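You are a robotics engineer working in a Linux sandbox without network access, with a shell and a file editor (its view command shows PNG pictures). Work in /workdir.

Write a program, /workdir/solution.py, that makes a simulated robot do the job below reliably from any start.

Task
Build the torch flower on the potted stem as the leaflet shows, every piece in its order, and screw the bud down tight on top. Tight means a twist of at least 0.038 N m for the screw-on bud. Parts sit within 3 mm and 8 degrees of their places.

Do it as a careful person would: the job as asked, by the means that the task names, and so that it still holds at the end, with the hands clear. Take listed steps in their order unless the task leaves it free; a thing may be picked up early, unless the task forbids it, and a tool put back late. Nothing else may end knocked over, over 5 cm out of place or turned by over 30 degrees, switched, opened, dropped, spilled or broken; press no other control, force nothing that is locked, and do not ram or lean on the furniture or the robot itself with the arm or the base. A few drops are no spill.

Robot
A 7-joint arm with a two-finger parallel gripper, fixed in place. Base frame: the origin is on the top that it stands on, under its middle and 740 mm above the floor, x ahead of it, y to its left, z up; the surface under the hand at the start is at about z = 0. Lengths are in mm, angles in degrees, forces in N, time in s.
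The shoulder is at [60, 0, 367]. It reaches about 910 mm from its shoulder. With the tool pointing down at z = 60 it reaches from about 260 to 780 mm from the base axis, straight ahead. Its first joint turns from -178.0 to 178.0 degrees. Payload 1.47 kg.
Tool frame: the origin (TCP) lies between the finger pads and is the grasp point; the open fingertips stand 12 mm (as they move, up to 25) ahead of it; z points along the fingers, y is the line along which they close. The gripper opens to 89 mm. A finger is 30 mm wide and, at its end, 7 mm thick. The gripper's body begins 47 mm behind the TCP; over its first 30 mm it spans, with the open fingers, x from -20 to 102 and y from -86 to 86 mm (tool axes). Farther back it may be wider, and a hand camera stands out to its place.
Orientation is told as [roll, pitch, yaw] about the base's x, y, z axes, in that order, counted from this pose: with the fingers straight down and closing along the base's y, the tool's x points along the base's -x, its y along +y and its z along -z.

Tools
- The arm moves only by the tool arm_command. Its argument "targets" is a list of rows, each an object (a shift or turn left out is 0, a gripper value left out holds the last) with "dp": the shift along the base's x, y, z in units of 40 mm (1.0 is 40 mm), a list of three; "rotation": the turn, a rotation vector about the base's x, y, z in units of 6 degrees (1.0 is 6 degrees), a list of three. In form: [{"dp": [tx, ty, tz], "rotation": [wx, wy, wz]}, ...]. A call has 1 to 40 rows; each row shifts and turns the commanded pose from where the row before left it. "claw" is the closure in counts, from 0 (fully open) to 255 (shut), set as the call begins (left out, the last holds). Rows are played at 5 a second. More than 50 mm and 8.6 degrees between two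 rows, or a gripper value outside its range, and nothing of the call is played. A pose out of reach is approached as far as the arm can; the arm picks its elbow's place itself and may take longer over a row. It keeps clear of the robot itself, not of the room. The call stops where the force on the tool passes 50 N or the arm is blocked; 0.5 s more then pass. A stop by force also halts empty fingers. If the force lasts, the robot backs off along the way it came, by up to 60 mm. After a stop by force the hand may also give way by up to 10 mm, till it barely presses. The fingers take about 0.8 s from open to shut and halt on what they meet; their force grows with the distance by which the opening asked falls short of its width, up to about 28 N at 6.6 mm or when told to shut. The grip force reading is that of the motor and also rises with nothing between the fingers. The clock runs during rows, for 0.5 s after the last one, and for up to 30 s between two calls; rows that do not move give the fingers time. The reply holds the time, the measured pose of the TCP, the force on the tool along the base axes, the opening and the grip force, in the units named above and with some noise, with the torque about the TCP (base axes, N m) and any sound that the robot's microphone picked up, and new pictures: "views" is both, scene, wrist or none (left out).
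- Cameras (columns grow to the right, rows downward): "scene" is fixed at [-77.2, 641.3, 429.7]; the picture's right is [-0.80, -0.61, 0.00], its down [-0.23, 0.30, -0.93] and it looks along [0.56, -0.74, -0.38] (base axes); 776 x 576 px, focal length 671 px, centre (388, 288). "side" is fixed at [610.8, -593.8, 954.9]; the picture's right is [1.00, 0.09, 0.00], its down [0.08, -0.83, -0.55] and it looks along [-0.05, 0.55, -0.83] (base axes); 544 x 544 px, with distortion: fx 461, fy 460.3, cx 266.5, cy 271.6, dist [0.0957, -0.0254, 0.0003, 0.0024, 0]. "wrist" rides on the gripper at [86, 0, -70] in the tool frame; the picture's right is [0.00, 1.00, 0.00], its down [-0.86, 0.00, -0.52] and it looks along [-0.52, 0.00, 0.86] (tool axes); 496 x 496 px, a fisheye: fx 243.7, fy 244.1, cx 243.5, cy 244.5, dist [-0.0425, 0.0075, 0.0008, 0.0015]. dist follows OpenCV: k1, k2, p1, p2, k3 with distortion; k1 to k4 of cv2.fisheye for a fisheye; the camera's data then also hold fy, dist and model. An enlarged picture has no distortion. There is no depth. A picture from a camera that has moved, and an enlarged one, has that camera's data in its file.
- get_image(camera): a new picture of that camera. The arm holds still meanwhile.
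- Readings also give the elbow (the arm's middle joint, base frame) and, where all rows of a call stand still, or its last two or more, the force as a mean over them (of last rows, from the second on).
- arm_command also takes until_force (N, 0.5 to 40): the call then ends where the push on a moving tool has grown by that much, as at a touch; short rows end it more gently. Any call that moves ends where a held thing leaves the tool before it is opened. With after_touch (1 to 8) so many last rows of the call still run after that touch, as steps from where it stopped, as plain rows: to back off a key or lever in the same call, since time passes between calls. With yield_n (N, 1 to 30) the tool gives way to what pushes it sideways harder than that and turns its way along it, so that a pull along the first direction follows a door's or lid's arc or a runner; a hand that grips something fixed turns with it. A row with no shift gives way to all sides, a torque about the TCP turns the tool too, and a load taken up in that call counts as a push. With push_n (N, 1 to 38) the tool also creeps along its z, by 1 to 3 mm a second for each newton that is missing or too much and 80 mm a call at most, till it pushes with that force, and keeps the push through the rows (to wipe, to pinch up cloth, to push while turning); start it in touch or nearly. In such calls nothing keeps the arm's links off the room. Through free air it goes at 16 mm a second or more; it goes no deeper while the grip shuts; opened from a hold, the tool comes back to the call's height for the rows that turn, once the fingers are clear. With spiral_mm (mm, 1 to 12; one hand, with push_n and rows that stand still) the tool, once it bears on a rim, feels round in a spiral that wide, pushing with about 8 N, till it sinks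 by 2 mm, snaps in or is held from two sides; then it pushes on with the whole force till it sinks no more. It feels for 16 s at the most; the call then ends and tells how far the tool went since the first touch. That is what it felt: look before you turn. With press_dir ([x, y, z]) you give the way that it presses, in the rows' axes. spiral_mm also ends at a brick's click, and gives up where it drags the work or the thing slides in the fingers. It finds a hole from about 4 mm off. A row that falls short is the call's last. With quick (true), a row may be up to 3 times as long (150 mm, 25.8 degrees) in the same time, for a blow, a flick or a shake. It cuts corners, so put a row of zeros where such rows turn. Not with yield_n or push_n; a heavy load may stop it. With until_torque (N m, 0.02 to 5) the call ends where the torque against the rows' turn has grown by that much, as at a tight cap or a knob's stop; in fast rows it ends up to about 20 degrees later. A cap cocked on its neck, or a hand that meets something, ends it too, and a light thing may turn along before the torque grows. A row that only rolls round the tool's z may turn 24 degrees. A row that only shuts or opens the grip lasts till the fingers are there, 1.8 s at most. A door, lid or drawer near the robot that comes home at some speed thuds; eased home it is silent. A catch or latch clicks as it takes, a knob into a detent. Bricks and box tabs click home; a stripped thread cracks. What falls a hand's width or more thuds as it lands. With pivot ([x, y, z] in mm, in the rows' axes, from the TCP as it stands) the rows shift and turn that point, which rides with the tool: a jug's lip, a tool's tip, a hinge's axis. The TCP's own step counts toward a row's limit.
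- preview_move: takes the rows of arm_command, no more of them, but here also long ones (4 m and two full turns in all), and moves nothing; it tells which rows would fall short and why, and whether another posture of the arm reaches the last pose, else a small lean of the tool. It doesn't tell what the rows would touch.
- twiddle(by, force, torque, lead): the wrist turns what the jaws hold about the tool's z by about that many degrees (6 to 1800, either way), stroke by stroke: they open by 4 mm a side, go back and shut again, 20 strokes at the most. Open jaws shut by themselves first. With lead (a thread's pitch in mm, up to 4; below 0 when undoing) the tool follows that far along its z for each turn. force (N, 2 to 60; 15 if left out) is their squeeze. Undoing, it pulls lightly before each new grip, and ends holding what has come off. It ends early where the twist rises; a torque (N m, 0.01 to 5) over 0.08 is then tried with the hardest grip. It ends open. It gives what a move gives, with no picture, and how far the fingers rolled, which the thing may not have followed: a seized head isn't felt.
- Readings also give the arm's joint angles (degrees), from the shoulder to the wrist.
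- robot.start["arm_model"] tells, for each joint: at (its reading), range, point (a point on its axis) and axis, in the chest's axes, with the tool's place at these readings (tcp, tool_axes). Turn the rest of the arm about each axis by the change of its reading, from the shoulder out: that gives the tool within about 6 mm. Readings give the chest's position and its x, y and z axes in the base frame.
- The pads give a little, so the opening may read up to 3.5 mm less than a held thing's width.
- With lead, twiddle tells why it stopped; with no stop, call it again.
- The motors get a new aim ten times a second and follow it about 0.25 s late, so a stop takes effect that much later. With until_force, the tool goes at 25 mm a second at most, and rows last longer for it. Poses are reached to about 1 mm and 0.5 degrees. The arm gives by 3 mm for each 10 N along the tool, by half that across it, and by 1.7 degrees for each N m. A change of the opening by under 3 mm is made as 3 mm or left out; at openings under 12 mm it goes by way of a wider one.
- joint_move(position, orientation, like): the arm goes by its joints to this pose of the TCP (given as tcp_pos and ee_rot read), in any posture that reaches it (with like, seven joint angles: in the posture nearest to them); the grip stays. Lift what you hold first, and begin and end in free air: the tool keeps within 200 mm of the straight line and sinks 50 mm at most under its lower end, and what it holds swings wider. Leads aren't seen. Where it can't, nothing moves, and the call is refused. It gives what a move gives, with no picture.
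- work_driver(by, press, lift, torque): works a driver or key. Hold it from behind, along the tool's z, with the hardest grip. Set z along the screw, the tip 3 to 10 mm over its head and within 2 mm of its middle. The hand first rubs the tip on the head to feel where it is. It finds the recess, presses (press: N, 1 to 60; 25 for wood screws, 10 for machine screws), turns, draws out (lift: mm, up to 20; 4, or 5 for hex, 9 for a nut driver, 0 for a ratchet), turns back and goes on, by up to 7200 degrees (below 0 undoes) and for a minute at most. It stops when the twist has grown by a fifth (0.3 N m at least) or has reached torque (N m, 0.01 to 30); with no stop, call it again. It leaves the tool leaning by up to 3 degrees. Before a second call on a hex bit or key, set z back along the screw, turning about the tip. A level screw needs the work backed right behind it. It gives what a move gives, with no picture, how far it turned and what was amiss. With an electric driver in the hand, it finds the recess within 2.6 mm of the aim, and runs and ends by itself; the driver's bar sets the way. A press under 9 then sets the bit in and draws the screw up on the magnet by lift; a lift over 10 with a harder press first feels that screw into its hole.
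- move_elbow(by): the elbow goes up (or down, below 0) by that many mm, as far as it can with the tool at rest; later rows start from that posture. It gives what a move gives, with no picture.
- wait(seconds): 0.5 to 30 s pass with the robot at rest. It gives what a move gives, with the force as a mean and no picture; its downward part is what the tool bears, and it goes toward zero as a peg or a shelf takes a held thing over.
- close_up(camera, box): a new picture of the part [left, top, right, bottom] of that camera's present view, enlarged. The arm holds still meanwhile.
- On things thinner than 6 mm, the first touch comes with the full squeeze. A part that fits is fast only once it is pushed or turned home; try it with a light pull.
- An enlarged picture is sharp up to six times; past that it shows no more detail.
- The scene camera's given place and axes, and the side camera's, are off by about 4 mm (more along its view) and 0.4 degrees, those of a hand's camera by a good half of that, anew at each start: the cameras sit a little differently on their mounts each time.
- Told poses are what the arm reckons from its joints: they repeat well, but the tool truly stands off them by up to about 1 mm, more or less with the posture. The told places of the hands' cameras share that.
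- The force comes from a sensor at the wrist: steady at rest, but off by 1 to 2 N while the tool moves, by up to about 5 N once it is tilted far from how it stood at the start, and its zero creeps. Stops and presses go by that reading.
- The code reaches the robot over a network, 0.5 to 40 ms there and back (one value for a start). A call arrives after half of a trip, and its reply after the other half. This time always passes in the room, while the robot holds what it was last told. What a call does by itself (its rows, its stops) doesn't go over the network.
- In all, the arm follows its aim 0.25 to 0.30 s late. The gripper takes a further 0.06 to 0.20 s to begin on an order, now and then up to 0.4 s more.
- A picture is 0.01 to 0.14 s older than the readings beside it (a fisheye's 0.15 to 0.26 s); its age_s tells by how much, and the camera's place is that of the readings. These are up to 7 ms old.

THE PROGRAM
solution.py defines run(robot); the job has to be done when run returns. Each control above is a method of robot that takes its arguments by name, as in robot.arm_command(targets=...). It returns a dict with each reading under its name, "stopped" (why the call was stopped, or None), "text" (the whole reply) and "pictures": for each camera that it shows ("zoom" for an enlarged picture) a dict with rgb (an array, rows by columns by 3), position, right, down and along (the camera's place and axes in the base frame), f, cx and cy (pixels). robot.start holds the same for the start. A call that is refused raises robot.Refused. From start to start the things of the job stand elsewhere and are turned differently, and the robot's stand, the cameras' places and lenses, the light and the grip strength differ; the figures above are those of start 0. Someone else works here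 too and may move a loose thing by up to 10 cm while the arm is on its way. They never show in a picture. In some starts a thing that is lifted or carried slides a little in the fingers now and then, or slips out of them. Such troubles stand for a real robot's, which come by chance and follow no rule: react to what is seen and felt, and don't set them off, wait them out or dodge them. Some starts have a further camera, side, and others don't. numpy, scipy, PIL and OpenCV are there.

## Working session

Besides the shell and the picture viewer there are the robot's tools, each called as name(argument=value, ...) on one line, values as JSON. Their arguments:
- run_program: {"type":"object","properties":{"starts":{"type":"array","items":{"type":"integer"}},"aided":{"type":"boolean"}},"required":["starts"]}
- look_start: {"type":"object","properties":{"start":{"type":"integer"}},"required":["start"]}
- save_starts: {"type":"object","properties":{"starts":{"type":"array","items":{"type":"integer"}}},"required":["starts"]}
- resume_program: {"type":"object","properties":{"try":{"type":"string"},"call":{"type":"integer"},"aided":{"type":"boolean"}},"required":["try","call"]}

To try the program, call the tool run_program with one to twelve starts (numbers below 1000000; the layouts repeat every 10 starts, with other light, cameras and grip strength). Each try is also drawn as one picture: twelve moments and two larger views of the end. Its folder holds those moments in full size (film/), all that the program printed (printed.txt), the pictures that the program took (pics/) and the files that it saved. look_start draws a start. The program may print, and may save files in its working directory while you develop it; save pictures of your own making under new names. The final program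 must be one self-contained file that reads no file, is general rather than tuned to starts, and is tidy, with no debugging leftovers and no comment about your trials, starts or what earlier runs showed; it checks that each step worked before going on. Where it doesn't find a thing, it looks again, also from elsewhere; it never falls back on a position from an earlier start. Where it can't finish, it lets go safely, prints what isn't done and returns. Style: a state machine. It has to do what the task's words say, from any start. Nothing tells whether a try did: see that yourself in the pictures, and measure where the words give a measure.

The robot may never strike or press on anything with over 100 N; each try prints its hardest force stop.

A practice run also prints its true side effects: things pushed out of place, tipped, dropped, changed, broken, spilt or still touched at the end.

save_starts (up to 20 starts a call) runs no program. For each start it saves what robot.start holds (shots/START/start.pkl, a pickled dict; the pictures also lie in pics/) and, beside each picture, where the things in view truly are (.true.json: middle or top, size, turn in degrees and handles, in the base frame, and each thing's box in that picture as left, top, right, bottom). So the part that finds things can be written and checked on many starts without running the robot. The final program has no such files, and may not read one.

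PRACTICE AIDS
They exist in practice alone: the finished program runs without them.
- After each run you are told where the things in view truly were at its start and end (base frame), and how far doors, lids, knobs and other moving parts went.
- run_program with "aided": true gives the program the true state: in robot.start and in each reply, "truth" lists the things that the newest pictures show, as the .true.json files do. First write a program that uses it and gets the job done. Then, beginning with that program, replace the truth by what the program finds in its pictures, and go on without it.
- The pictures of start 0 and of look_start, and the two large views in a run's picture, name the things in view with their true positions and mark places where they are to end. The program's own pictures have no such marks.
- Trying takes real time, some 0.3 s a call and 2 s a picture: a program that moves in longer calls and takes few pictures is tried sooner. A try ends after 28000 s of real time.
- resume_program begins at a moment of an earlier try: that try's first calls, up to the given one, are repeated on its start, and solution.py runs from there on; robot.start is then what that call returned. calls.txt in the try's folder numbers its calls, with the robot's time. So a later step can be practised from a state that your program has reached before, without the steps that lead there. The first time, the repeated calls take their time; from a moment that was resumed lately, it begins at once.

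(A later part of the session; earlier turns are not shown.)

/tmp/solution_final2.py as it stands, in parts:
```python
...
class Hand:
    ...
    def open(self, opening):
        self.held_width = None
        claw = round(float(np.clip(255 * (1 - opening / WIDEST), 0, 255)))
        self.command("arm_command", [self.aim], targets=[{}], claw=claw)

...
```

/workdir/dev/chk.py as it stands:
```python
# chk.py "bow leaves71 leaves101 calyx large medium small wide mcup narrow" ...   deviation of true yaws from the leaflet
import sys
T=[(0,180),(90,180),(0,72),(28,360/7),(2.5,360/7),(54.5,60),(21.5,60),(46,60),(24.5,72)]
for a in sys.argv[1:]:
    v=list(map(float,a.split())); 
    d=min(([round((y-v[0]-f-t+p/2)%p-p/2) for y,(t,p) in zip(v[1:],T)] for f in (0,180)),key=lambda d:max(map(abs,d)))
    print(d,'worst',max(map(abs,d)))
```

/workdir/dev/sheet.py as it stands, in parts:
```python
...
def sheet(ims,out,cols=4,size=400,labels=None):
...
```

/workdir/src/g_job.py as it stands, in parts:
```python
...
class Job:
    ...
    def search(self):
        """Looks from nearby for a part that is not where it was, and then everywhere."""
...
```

run_program(starts=[154,155,156,157])

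```text
start 154: the program ran to its end; ended at 1072 s after 766 calls; force stops 0; side effects: none; picture: runs/057_start154/film.png
truly, at the start (base frame, mm): weighted stem pot middle [393.0, 348.0, 118.0], turned 89.0 degrees; moss disc middle [46.0, 238.0, 23.0], turned 0.0 degrees; ribbon bow middle [209.0, 182.0, 15.0], turned 61.0 degrees; leaf pair middle [129.0, 497.0, 11.0], turned -147.0 degrees; stem sleeve middle [256.0, 472.0, 8.0], turned 85.0 degrees; leaf pair middle [-30.0, 438.0, 11.0], turned 108.0 degrees; stem sleeve middle [210.0, 316.0, 26.0], turned -58.0 degrees; calyx middle [128.0, 308.0, 24.0], turned 0.0 degrees; large whorl middle [726.0, 418.0, 26.0], turned 0.0 degrees; medium whorl middle [536.0, 424.0, 26.0], turned 91.0 degrees; small whorl middle [735.0, 285.0, 29.0], turned 0.0 degrees; wide petal cup middle [642.0, 319.0, 35.0], turned -179.0 degrees; medium petal cup middle [582.0, 240.0, 35.0], turned 25.0 degrees; narrow petal cup middle [670.0, 166.0, 17.0], turned 175.0 degrees; screw-on bud middle [253.0, 284.0, 13.0], turned 51.0 degrees; greenery board middle [105.0, 338.0, 13.0], turned 0.0 degrees
truly, at the end (base frame, mm): weighted stem pot middle [393.0, 348.0, 118.0], turned 88.0 degrees; moss disc middle [393.0, 348.0, 46.0], turned -79.0 degrees; ribbon bow middle [393.0, 349.0, 57.0], turned 28.0 degrees; leaf pair middle [393.0, 347.0, 71.0], turned -152.0 degrees; stem sleeve middle [393.0, 348.0, 85.0], turned -55.0 degrees; leaf pair middle [393.0, 348.0, 101.0], turned -60.0 degrees; stem sleeve middle [393.0, 348.0, 114.0], turned -40.0 degrees; calyx middle [392.0, 346.0, 128.0], turned -117.0 degrees; large whorl middle [390.0, 349.0, 142.0], turned 159.0 degrees; medium whorl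 middle [392.0, 345.0, 157.0], turned -125.0 degrees; small whorl middle [393.0, 348.0, 176.0], turned 23.0 degrees; wide petal cup middle [394.0, 348.0, 196.0], turned -11.0 degrees; medium petal cup middle [393.0, 348.0, 212.0], turned 132.0 degrees; narrow petal cup middle [393.0, 348.0, 227.0], turned 122.0 degrees; screw-on bud middle [393.0, 348.0, 254.0], turned 18.0 degrees; whorl board middle [655.0, 335.0, 13.0], turned 0.0 degrees
The flower is built; the bud was tightened with 0.073 N m.

start 155: the program ran to its end; ended at 1039 s after 743 calls; force stops 0; side effects: none; picture: runs/057_start155/film.png
truly, at the start (base frame, mm): weighted stem pot middle [421.0, 270.0, 118.0], turned 21.0 degrees; moss disc middle [80.0, 236.0, 23.0], turned -4.0 degrees; ribbon bow middle [75.0, 314.0, 24.0], turned -4.0 degrees; leaf pair middle [137.0, 448.0, 26.0], turned -11.0 degrees; stem sleeve middle [-25.0, 421.0, 8.0], turned 116.0 degrees; leaf pair middle [237.0, 174.0, 12.0], turned -3.0 degrees; stem sleeve middle [275.0, 325.0, 8.0], turned 107.0 degrees; calyx middle [169.0, 368.0, 24.0], turned -32.0 degrees; large whorl middle [726.0, 418.0, 26.0], turned 0.0 degrees; medium whorl middle [586.0, 423.0, 26.0], turned 0.0 degrees; small whorl middle [735.0, 285.0, 29.0], turned 0.0 degrees; wide petal cup middle [570.0, 272.0, 35.0], turned -70.0 degrees; medium petal cup middle [583.0, 150.0, 17.0], turned -173.0 degrees; narrow petal cup middle [770.0, 204.0, 35.0], turned 67.0 degrees; screw-on bud middle [273.0, 516.0, 12.0], turned -107.0 degrees; whorl board middle [655.0, 335.0, 13.0], turned 0.0 degrees
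truly, at the end (base frame, mm): weighted stem pot middle [421.0, 270.0, 118.0], turned 18.0 degrees; moss disc middle [421.0, 270.0, 46.0], turned -60.0 degrees; ribbon bow middle [422.0, 273.0, 57.0], turned -24.0 degrees; leaf pair middle [421.0, 270.0, 71.0], turned 157.0 degrees; stem sleeve middle [422.0, 270.0, 85.0], turned -178.0 degrees; leaf pair middle [421.0, 270.0, 101.0], turned -113.0 degrees; calyx middle [421.0, 273.0, 128.0], turned 120.0 degrees; large whorl middle [419.0, 271.0, 142.0], turned 158.0 degrees; medium whorl middle [418.0, 271.0, 157.0], turned -176.0 degrees; small whorl middle [421.0, 271.0, 176.0], turned 31.0 degrees; wide petal cup middle [422.0, 271.0, 196.0], turned 117.0 degrees; medium petal cup middle [421.0, 270.0, 212.0], turned -40.0 degrees; narrow petal cup middle [420.0, 271.0, 227.0], turned 144.0 degrees; screw-on bud middle [421.0, 270.0, 254.0], turned 73.0 degrees; whorl board middle [655.0, 335.0, 13.0], turned 0.0 degrees; greenery board middle [146.0, 331.0, 13.0], turned -4.0 degrees
The flower is built; the bud was tightened with 0.107 N m.

start 156: the program ran to its end; ended at 1211 s after 886 calls; force stops 0; side effects: none; picture: runs/057_start156/film.png
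truly, at the start (base frame, mm): weighted stem pot middle [346.0, -337.0, 118.0], turned -69.0 degrees; moss disc middle [177.0, -43.0, 23.0], turned -81.0 degrees; ribbon bow middle [196.0, -241.0, 15.0], turned -107.0 degrees; leaf pair middle [393.0, 53.0, 26.0], turned 87.0 degrees; stem sleeve middle [299.0, -129.0, 26.0], turned 13.0 degrees; leaf pair middle [338.0, -144.0, 27.0], turned 101.0 degrees; stem sleeve middle [437.0, -258.0, 8.0], turned 32.0 degrees; calyx middle [314.0, 18.0, 24.0], turned -49.0 degrees; large whorl middle [418.0, -726.0, 26.0], turned -90.0 degrees; medium whorl middle [423.0, -585.0, 26.0], turned -90.0 degrees; small whorl middle [290.0, -765.0, 29.0], turned -106.0 degrees; wide petal cup middle [310.0, -625.0, 35.0], turned -90.0 degrees; medium petal cup middle [245.0, -560.0, 35.0], turned -90.0 degrees; narrow petal cup middle [153.0, -710.0, 17.0], turned 130.0 degrees; screw-on bud middle [263.0, -250.0, 12.0], turned 46.0 degrees; greenery board middle [285.0, -86.0, 13.0], turned -81.0 degrees
truly, at the end (base frame, mm): weighted stem pot middle [346.0, -338.0, 118.0], turned -71.0 degrees; moss disc middle [346.0, -337.0, 46.0], turned -118.0 degrees; ribbon bow middle [346.0, -340.0, 57.0], turned 179.0 degrees; leaf pair middle [347.0, -337.0, 71.0], turned 179.0 degrees; stem sleeve middle [346.0, -337.0, 114.0], turned -123.0 degrees; leaf pair middle [346.0, -337.0, 101.0], turned 90.0 degrees; stem sleeve middle [346.0, -338.0, 85.0], turned 20.0 degrees; calyx middle [347.0, -339.0, 128.0], turned -37.0 degrees; large whorl middle [348.0, -336.0, 142.0], turned 54.0 degrees; medium whorl middle [348.0, -338.0, 157.0], turned -24.0 degrees; small whorl middle [346.0, -337.0, 176.0], turned 113.0 degrees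; wide petal cup middle [346.0, -338.0, 196.0], turned 20.0 degrees; medium petal cup middle [346.0, -337.0, 212.0], turned -76.0 degrees; narrow petal cup middle [345.0, -337.0, 227.0], turned 130.0 degrees; screw-on bud middle [346.0, -338.0, 254.0], turned -160.0 degrees; greenery board middle [285.0, -86.0, 13.0], turned -81.0 degrees
The flower is built; the bud was tightened with 0.085 N m.

start 157: the program ran to its end; ended at 1128 s after 818 calls; force stops 0; side effects: none; picture: runs/057_start157/film.png
truly, at the start (base frame, mm): weighted stem pot middle [502.0, -104.0, 118.0], turned -128.0 degrees; moss disc middle [191.0, 83.0, 23.0], turned -29.0 degrees; ribbon bow middle [332.0, 288.0, 10.0], turned -29.0 degrees; leaf pair middle [309.0, 252.0, 26.0], turned -29.0 degrees; stem sleeve middle [198.0, 175.0, 26.0], turned -3.0 degrees; leaf pair middle [277.0, 195.0, 26.0], turned -29.0 degrees; stem sleeve middle [180.0, 206.0, 8.0], turned 131.0 degrees; calyx middle [339.0, -5.0, 24.0], turned 128.0 degrees; large whorl middle [804.0, -223.0, 26.0], turned -44.0 degrees; medium whorl middle [706.0, -123.0, 26.0], turned -44.0 degrees; small whorl middle [697.0, -378.0, 29.0], turned 32.0 degrees; wide petal cup middle [597.0, -166.0, 35.0], turned -40.0 degrees; medium petal cup middle [534.0, -262.0, 35.0], turned 171.0 degrees; narrow petal cup middle [593.0, -406.0, 17.0], turned -44.0 degrees; screw-on bud middle [455.0, 99.0, 12.0], turned -146.0 degrees; greenery board middle [292.0, 141.0, 13.0], turned -29.0 degrees
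truly, at the end (base frame, mm): weighted stem pot middle [503.0, -103.0, 118.0], turned -131.0 degrees; moss disc middle [504.0, -103.0, 46.0], turned -65.0 degrees; ribbon bow middle [502.0, -104.0, 57.0], turned 136.0 degrees; leaf pair middle [504.0, -103.0, 71.0], turned 136.0 degrees; stem sleeve middle [503.0, -103.0, 85.0], turned 48.0 degrees; leaf pair middle [503.0, -103.0, 101.0], turned 46.0 degrees; stem sleeve middle [503.0, -103.0, 114.0], turned -164.0 degrees; calyx middle [502.0, -102.0, 128.0], turned 136.0 degrees; large whorl middle [505.0, -100.0, 142.0], turned 60.0 degrees; medium whorl middle [506.0, -104.0, 157.0], turned -17.0 degrees; small whorl middle [503.0, -103.0, 176.0], turned 130.0 degrees; wide petal cup middle [503.0, -103.0, 196.0], turned 96.0 degrees; medium petal cup middle [503.0, -103.0, 212.0], turned 1.0 degrees; narrow petal cup middle [504.0, -103.0, 227.0], turned 15.0 degrees; screw-on bud middle [503.0, -103.0, 254.0], turned -40.0 degrees; whorl board middle [695.0, -234.0, 13.0], turned -44.0 degrees
The flower is built; the bud was tightened with 0.100 N m.
```

```bash
cd /workdir && python dev/chk.py "28 -152 -60 -117 159 -125 23 -11 132 122" "-24 157 -113 120 158 -176 31 117 -40 144" "179 179 90 -37 54 -24 113 20 -76 130" "136 136 46 136 60 -17 130 96 1 15"
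```

```text
[0, 2, -1, 0, -1, 0, 0, -2, -2] worst 2
[1, 1, 0, 0, 0, 0, 0, -2, 0] worst 2
[0, 1, 0, 1, 0, 0, 0, -1, -2] worst 2
[0, 0, 0, -1, -1, 0, -2, -1, -2] worst 2
```

run_program(starts=[158,159,4321,70008])

```text
start 158: the program ran to its end; ended at 1137 s after 825 calls; force stops 0; side effects: none; picture: runs/058_start158/film.png
truly, at the start (base frame, mm): weighted stem pot middle [417.0, 282.0, 118.0], turned 7.0 degrees; moss disc middle [55.0, 235.0, 23.0], turned 0.0 degrees; ribbon bow middle [257.0, 329.0, 14.0], turned -37.0 degrees; leaf pair middle [75.0, 440.0, 26.0], turned 0.0 degrees; stem sleeve middle [189.0, 417.0, 26.0], turned 148.0 degrees; leaf pair middle [75.0, 375.0, 26.0], turned 0.0 degrees; stem sleeve middle [258.0, 239.0, 8.0], turned 101.0 degrees; calyx middle [137.0, 305.0, 24.0], turned 0.0 degrees; large whorl middle [726.0, 418.0, 26.0], turned 0.0 degrees; medium whorl middle [509.0, 405.0, 18.0], turned 7.0 degrees; small whorl middle [735.0, 285.0, 29.0], turned 0.0 degrees; wide petal cup middle [625.0, 310.0, 35.0], turned 0.0 degrees; medium petal cup middle [575.0, 234.0, 35.0], turned -81.0 degrees; narrow petal cup middle [717.0, 165.0, 16.0], turned -8.0 degrees; screw-on bud middle [267.0, 414.0, 12.0], turned -123.0 degrees
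truly, at the end (base frame, mm): weighted stem pot middle [416.0, 281.0, 118.0], turned 6.0 degrees; moss disc middle [417.0, 280.0, 46.0], turned 17.0 degrees; ribbon bow middle [415.0, 278.0, 57.0], turned 152.0 degrees; leaf pair middle [416.0, 280.0, 71.0], turned 152.0 degrees; stem sleeve middle [416.0, 280.0, 85.0], turned 3.0 degrees; leaf pair middle [416.0, 280.0, 101.0], turned 64.0 degrees; stem sleeve middle [417.0, 280.0, 114.0], turned 38.0 degrees; calyx middle [415.0, 280.0, 128.0], turned -137.0 degrees; large whorl middle [418.0, 278.0, 142.0], turned -77.0 degrees; medium whorl middle [416.0, 283.0, 157.0], turned 103.0 degrees; small whorl middle [416.0, 281.0, 176.0], turned 26.0 degrees; wide petal cup middle [416.0, 281.0, 196.0], turned 173.0 degrees; medium petal cup middle [416.0, 281.0, 212.0], turned 77.0 degrees; narrow petal cup middle [415.0, 281.0, 227.0], turned 174.0 degrees; screw-on bud middle [416.0, 281.0, 254.0], turned 139.0 degrees; whorl board middle [655.0, 335.0, 13.0], turned 0.0 degrees
The flower is built; the bud was tightened with 0.110 N m.

start 159: the program ran to its end; ended at 1121 s after 808 calls; force stops 0; side effects: none; picture: runs/058_start159/film.png
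truly, at the start (base frame, mm): weighted stem pot middle [341.0, -368.0, 118.0], turned 123.0 degrees; moss disc middle [684.0, -199.0, 23.0], turned 165.0 degrees; ribbon bow middle [419.0, -375.0, 6.0], turned -96.0 degrees; leaf pair middle [611.0, -391.0, 26.0], turned 165.0 degrees; stem sleeve middle [567.0, -428.0, 6.0], turned 165.0 degrees; leaf pair middle [590.0, -312.0, 26.0], turned -7.0 degrees; stem sleeve middle [518.0, -379.0, 26.0], turned -111.0 degrees; calyx middle [518.0, -117.0, 24.0], turned 148.0 degrees; large whorl middle [-26.0, -418.0, 26.0], turned 180.0 degrees; medium whorl middle [114.0, -423.0, 26.0], turned 180.0 degrees; small whorl middle [-35.0, -285.0, 29.0], turned 180.0 degrees; wide petal cup middle [61.0, -273.0, 35.0], turned -1.0 degrees; medium petal cup middle [140.0, -245.0, 35.0], turned -180.0 degrees; narrow petal cup middle [94.0, -158.0, 17.0], turned 146.0 degrees; screw-on bud middle [523.0, -229.0, 30.0], turned -35.0 degrees; torch flower leaflet middle [48.0, -598.0, 133.0], turned 179.0 degrees
truly, at the end (base frame, mm): weighted stem pot middle [342.0, -368.0, 118.0], turned 122.0 degrees; moss disc middle [342.0, -369.0, 46.0], turned 14.0 degrees; ribbon bow middle [339.0, -368.0, 57.0], turned -91.0 degrees; leaf pair middle [342.0, -368.0, 101.0], turned -2.0 degrees; stem sleeve middle [343.0, -368.0, 114.0], turned -146.0 degrees; leaf pair middle [343.0, -368.0, 71.0], turned -88.0 degrees; stem sleeve middle [342.0, -368.0, 85.0], turned 117.0 degrees; calyx middle [340.0, -370.0, 128.0], turned -127.0 degrees; large whorl middle [339.0, -367.0, 142.0], turned 169.0 degrees; medium whorl middle [344.0, -369.0, 157.0], turned -11.0 degrees; small whorl middle [341.0, -368.0, 176.0], turned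 -96.0 degrees; wide petal cup middle [342.0, -368.0, 196.0], turned -10.0 degrees; medium petal cup middle [342.0, -368.0, 212.0], turned -44.0 degrees; narrow petal cup middle [341.0, -368.0, 227.0], turned -177.0 degrees; screw-on bud middle [342.0, -368.0, 254.0], turned -3.0 degrees; whorl board middle [45.0, -335.0, 13.0], turned 180.0 degrees
The flower is built; the bud was tightened with 0.075 N m.

start 4321: the program ran to its end; ended at 1018 s after 770 calls; force stops 0; side effects: none; picture: runs/058_start4321/film.png
truly, at the start (base frame, mm): weighted stem pot middle [445.0, -64.0, 118.0], turned -27.0 degrees; moss disc middle [165.0, 133.0, 23.0], turned -45.0 degrees; ribbon bow middle [304.0, 283.0, 24.0], turned -95.0 degrees; leaf pair middle [245.0, -24.0, 11.0], turned -36.0 degrees; stem sleeve middle [382.0, 78.0, 6.0], turned -135.0 degrees; leaf pair middle [277.0, 218.0, 26.0], turned -45.0 degrees; stem sleeve middle [439.0, 195.0, 26.0], turned -95.0 degrees; calyx middle [272.0, 124.0, 24.0], turned -45.0 degrees; large whorl middle [809.0, -218.0, 26.0], turned -45.0 degrees; medium whorl middle [713.0, -115.0, 26.0], turned -45.0 degrees; small whorl middle [721.0, -318.0, 29.0], turned -45.0 degrees; wide petal cup middle [645.0, -262.0, 35.0], turned -154.0 degrees; medium petal cup middle [569.0, -223.0, 35.0], turned -45.0 degrees; narrow petal cup middle [593.0, -372.0, 17.0], turned -119.0 degrees; screw-on bud middle [467.0, 142.0, 14.0], turned -22.0 degrees; greenery board middle [278.0, 161.0, 13.0], turned -45.0 degrees
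truly, at the end (base frame, mm): weighted stem pot middle [446.0, -63.0, 118.0], turned -32.0 degrees; moss disc middle [445.0, -63.0, 46.0], turned -68.0 degrees; ribbon bow middle [446.0, -65.0, 57.0], turned 165.0 degrees; leaf pair middle [446.0, -62.0, 101.0], turned 73.0 degrees; stem sleeve middle [445.0, -62.0, 114.0], turned -168.0 degrees; leaf pair middle [446.0, -63.0, 71.0], turned -15.0 degrees; stem sleeve middle [445.0, -63.0, 85.0], turned -152.0 degrees; calyx middle [444.0, -65.0, 128.0], turned -123.0 degrees; large whorl middle [448.0, -61.0, 142.0], turned 38.0 degrees; medium whorl middle [446.0, -60.0, 157.0], turned 66.0 degrees; small whorl middle [446.0, -63.0, 176.0], turned -20.0 degrees; wide petal cup middle [445.0, -62.0, 196.0], turned -174.0 degrees; medium petal cup middle [446.0, -63.0, 212.0], turned -88.0 degrees; narrow petal cup middle [445.0, -63.0, 227.0], turned -171.0 degrees; screw-on bud middle [446.0, -63.0, 254.0], turned -81.0 degrees; greenery board middle [278.0, 161.0, 13.0], turned -45.0 degrees
The flower is built; the bud was tightened with 0.113 N m.

start 70008: the program ran to its end; ended at 1189 s after 836 calls; force stops 0; side effects: none; picture: runs/058_start70008/film.png
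truly, at the start (base frame, mm): weighted stem pot middle [417.0, 282.0, 118.0], turned 7.0 degrees; moss disc middle [55.0, 235.0, 23.0], turned 0.0 degrees; ribbon bow middle [257.0, 329.0, 14.0], turned -37.0 degrees; leaf pair middle [75.0, 440.0, 26.0], turned 0.0 degrees; stem sleeve middle [189.0, 417.0, 26.0], turned 148.0 degrees; leaf pair middle [75.0, 375.0, 26.0], turned 0.0 degrees; stem sleeve middle [258.0, 239.0, 8.0], turned 101.0 degrees; calyx middle [137.0, 305.0, 24.0], turned 0.0 degrees; large whorl middle [726.0, 418.0, 26.0], turned 0.0 degrees; medium whorl middle [509.0, 405.0, 18.0], turned 7.0 degrees; small whorl middle [735.0, 285.0, 29.0], turned 0.0 degrees; wide petal cup middle [625.0, 310.0, 35.0], turned 0.0 degrees; medium petal cup middle [575.0, 234.0, 35.0], turned -81.0 degrees; narrow petal cup middle [717.0, 165.0, 16.0], turned -8.0 degrees; screw-on bud middle [267.0, 414.0, 12.0], turned -123.0 degrees; greenery board middle [115.0, 335.0, 13.0], turned 0.0 degrees
truly, at the end (base frame, mm): weighted stem pot middle [420.0, 283.0, 118.0], turned -2.0 degrees; moss disc middle [421.0, 283.0, 46.0], turned -62.0 degrees; ribbon bow middle [419.0, 281.0, 57.0], turned 152.0 degrees; leaf pair middle [420.0, 283.0, 71.0], turned 152.0 degrees; stem sleeve middle [421.0, 283.0, 85.0], turned -175.0 degrees; leaf pair middle [420.0, 283.0, 101.0], turned 60.0 degrees; stem sleeve middle [421.0, 283.0, 114.0], turned -88.0 degrees; calyx middle [419.0, 281.0, 128.0], turned -137.0 degrees; large whorl middle [421.0, 280.0, 142.0], turned -77.0 degrees; medium whorl middle [420.0, 286.0, 157.0], turned 103.0 degrees; small whorl middle [420.0, 283.0, 176.0], turned 27.0 degrees; wide petal cup middle [420.0, 283.0, 196.0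], turned -6.0 degrees; medium petal cup middle [420.0, 283.0, 212.0], turned 77.0 degrees; narrow petal cup middle [419.0, 283.0, 227.0], turned 175.0 degrees; screw-on bud middle [420.0, 283.0, 254.0], turned 123.0 degrees; whorl board middle [654.0, 334.0, 13.0], turned 0.0 degrees
The flower is built; the bud was tightened with 0.135 N m.
```

```bash
cd /workdir && python dev/chk.py "152 152 64 -137 -77 103 26 173 77 174" "-91 -88 -2 -127 169 -11 -96 -10 -44 -177" "165 -15 73 -123 38 66 -20 -174 -88 -171" "152 152 60 -137 -77 103 27 -6 77 175"; md5sum solution.py runs/05[678]*/solution.py | awk '{print $1}' | sort | uniq -c; grep -nE "open\(['\"]|pickle|truth|import os|time\.sleep|TODO|start [0-9]" solution.py | head; for r in runs/05[678]*; do echo -n "${r##*start} wide-pictures: $(grep -c get_image $r/calls.txt);  "; done
```

```text
[0, 2, -1, 0, 0, 0, 0, -1, -2] worst 2
[3, -1, 0, 1, 0, 0, 0, 1, -2] worst 3
[0, -2, 0, -1, 1, 0, 0, 1, 0] worst 2
[0, -2, -1, 0, 0, 0, 0, -1, -2] worst 2
     13 e214bdf467a9ce23ea207de0d0c3fe0a
150 wide-pictures: 16;  151 wide-pictures: 16;  152 wide-pictures: 29;  153 wide-pictures: 19;  154 wide-pictures: 16;  155 wide-pictures: 13;  156 wide-pictures: 19;  157 wide-pictures: 16;  158 wide-pictures: 16;  159 wide-pictures: 13;  4321 wide-pictures: 16;  70008 wide-pictures: 16;  
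```

View /workdir/runs/057_start155/film.png

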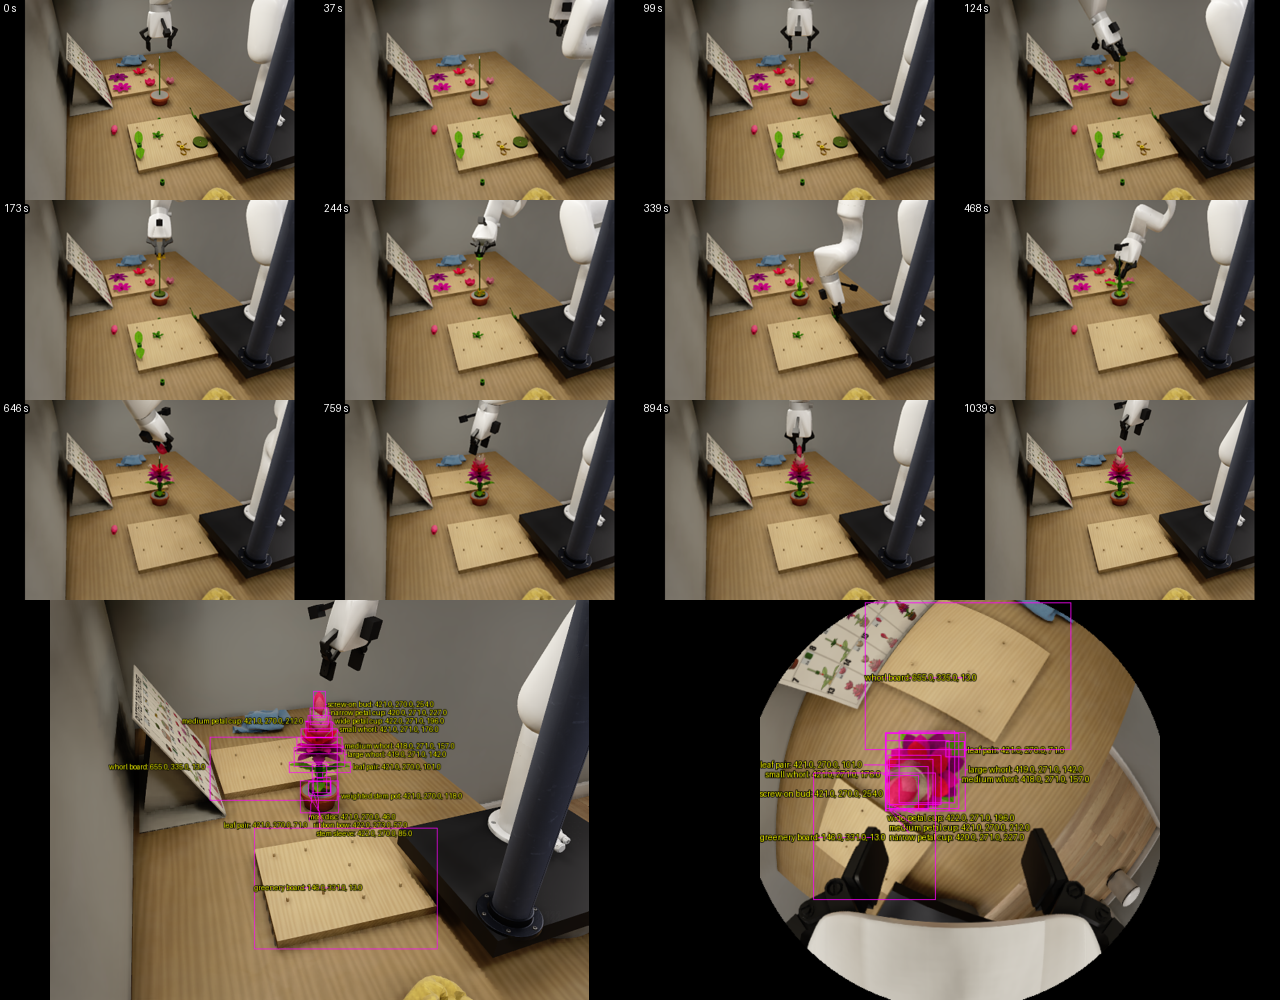

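```bash
cd /workdir && cat > dev/seq.py <<'EOF'
import sys,glob,re
for d in sorted(sum([glob.glob(f'/workdir/runs/{a}*') for a in sys.argv[1:]],[])):
    L=[l.split() for l in open(d+'/calls.txt')]
    seq=''.join({'arm_command':'a','close_up':'C','joint_move':'J','wait':'W'}.get(l[3],'G') for l in L)
    G=[i for i,c in enumerate(seq) if c=='G'][13:]
    firsts=[g for i,g in enumerate(G) if i==0 or g-G[i-1]>22 or 'aaaa' in seq[G[i-1]:g]]
    print(d.split('start')[-1], [f"c{g+1}@{L[g][1]}s ..{seq[g-30:g+1]}" for g in firsts])
EOF
python dev/seq.py 056 057 058; echo; echo logged for comparison; python dev/seq.py 053_start134 055_start144
```

```text
150 ['c213@260.1s ..aaaaaaJaCaCaJaCaaaaaJaaaaaaaJaG']
151 ['c573@794.5s ..CaaaaaaaaaaaJaCaCaJaCaaaaaaaJaG']
152 ['c399@484.9s ..aaaCaaaCaaaCaaaCaJaaaaaaaJJJJaG', 'c506@606.0s ..aJaCCaCaaaaaaaaJaCaCaJJaCaaJJaG']
153 ['c176@167.9s ..JJJaCCaCaaaaaaaaJaCaCaJJaCaaaaG', 'c513@704.3s ..aaaaaaaaaaaaJaCaCaJaCaaaaaaaJaG']
154 ['c166@165.9s ..aCCaCaaaaCaaaaaaaJaCaCaJaCaaJaG']
155 []
156 ['c207@232.4s ..aaaaaaJaCaCaJaCaaaaaJaaaaaaaJaG', 'c558@773.6s ..aaJaCCaCaaaaaaaaJaCaCaJaCaaJJaG']
157 ['c422@578.7s ..CaaaaaaaaaaaJaCaCaJaCaaaaaJaJaG']
158 ['c137@132.2s ..aCCJaCCJaCCaJaCaaaaaJaaaaaaaJaG']
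159 []
4321 ['c513@670.3s ..aCCaCaaaaaaaaaaaJaCaCaJaCaaJJaG']
70008 ['c483@706.0s ..aaJaCCaCaaaaaaaaJaCaCaJaCaaJJaG']

logged for comparison
134 ['c479@673.9s ..aaaJaCCaCaaaaaaaaJaCaCaJaCaaJaG', 'c502@701.8s ..JaCaaJaGCJaGCJaGCaJaCaaaaaaaJaG', 'c640@884.5s ..aaaaJaCCaCaaaaaaaJaCaCaJaCaaJaG', 'c670@926.1s ..GCJaGCJaGCCaJaCaaaaaJaaaaaaaJaG']
144 ['c602@829.9s ..aCaJJaaaaWCaCaaaJJaCaCaJaCaaJaG', 'c632@871.6s ..GCJaGCJaGCCaJaCaaaaaJaaaaaaaJaG']
```

```bash
cd /workdir && cat > /tmp/p2.py <<'EOF'
import sys,glob,re,numpy as np
sys.path.insert(0,'/workdir/dev'); from sheet import sheet
from PIL import Image
def load(run):
    d=glob.glob(f'/workdir/runs/{run}')[0]
    seq=''.join({'arm_command':'a','close_up':'C','joint_move':'J','wait':'W'}.get(l.split()[3],'G') for l in open(d+'/calls.txt'))
    fs=sorted(glob.glob(d+'/pics/*_zoom.png'),key=lambda f:int(f.split('/')[-1].split('_')[0])); C=[i+1 for i,c in enumerate(seq) if c=='C']
    assert len(fs)==len(C); return seq,dict(zip(C,fs))
ims=[];lab=[]
seq,P=load('056_start152'); print(seq[290:400])
cs=[c for c in P if 305<c<399]; print(cs)
for c in [cs[i] for i in (0,1,2,3,4,5,8,12,-2,-1)]: ims.append(np.array(Image.open(P[c]).convert('RGB'))); lab.append(f'152 c{c}')
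for run,g in (('056_start151',573),('056_start153',176),('056_start153',513),('057_start157',422)):
    seq,P=load(run); b=max(c for c in P if c<g); m=re.search('JaCaaaa',seq[g:]); a=g+m.start()+3
    for c in (b,a): ims.append(np.array(Image.open(P[c]).convert('RGB'))); lab.append(f'{run[-3:]} c{c}')
sheet(ims,'/workdir/v/a.png',6,250,lab)
EOF
python /tmp/p2.py
```

```text
aaaaaaaaJJaCaCaJaCaaaaaJaCCaCaaaaCaaaCaaaCaaaCaaaCaaaCaaaCaaaCaaaCaaaCaaaCaaaCaaaCaaaCaaaCaaaCaJaaaaaaaJJJJaGC
[308, 316, 317, 319, 324, 328, 332, 336, 340, 344, 348, 352, 356, 360, 364, 368, 372, 376, 380, 384]
```

View /workdir/v/a.png

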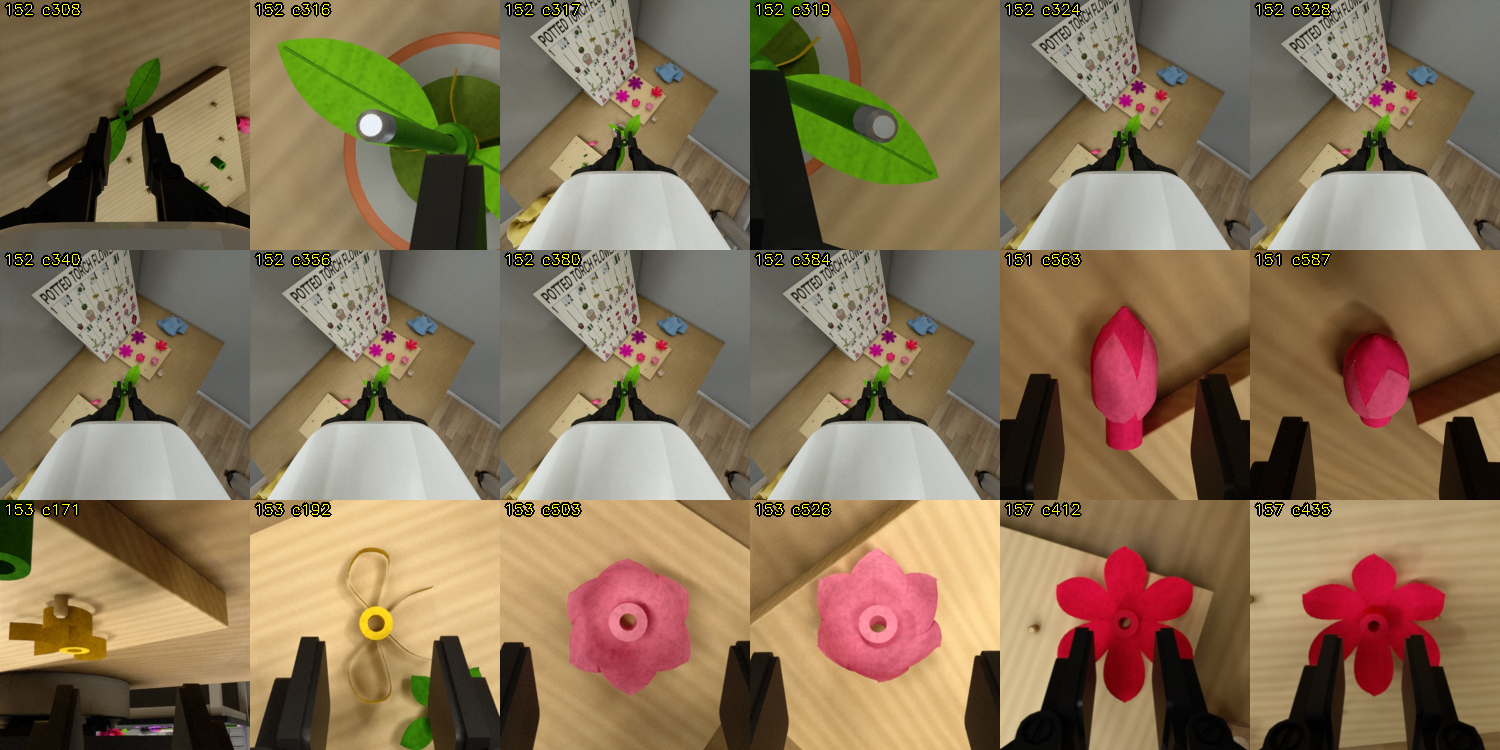

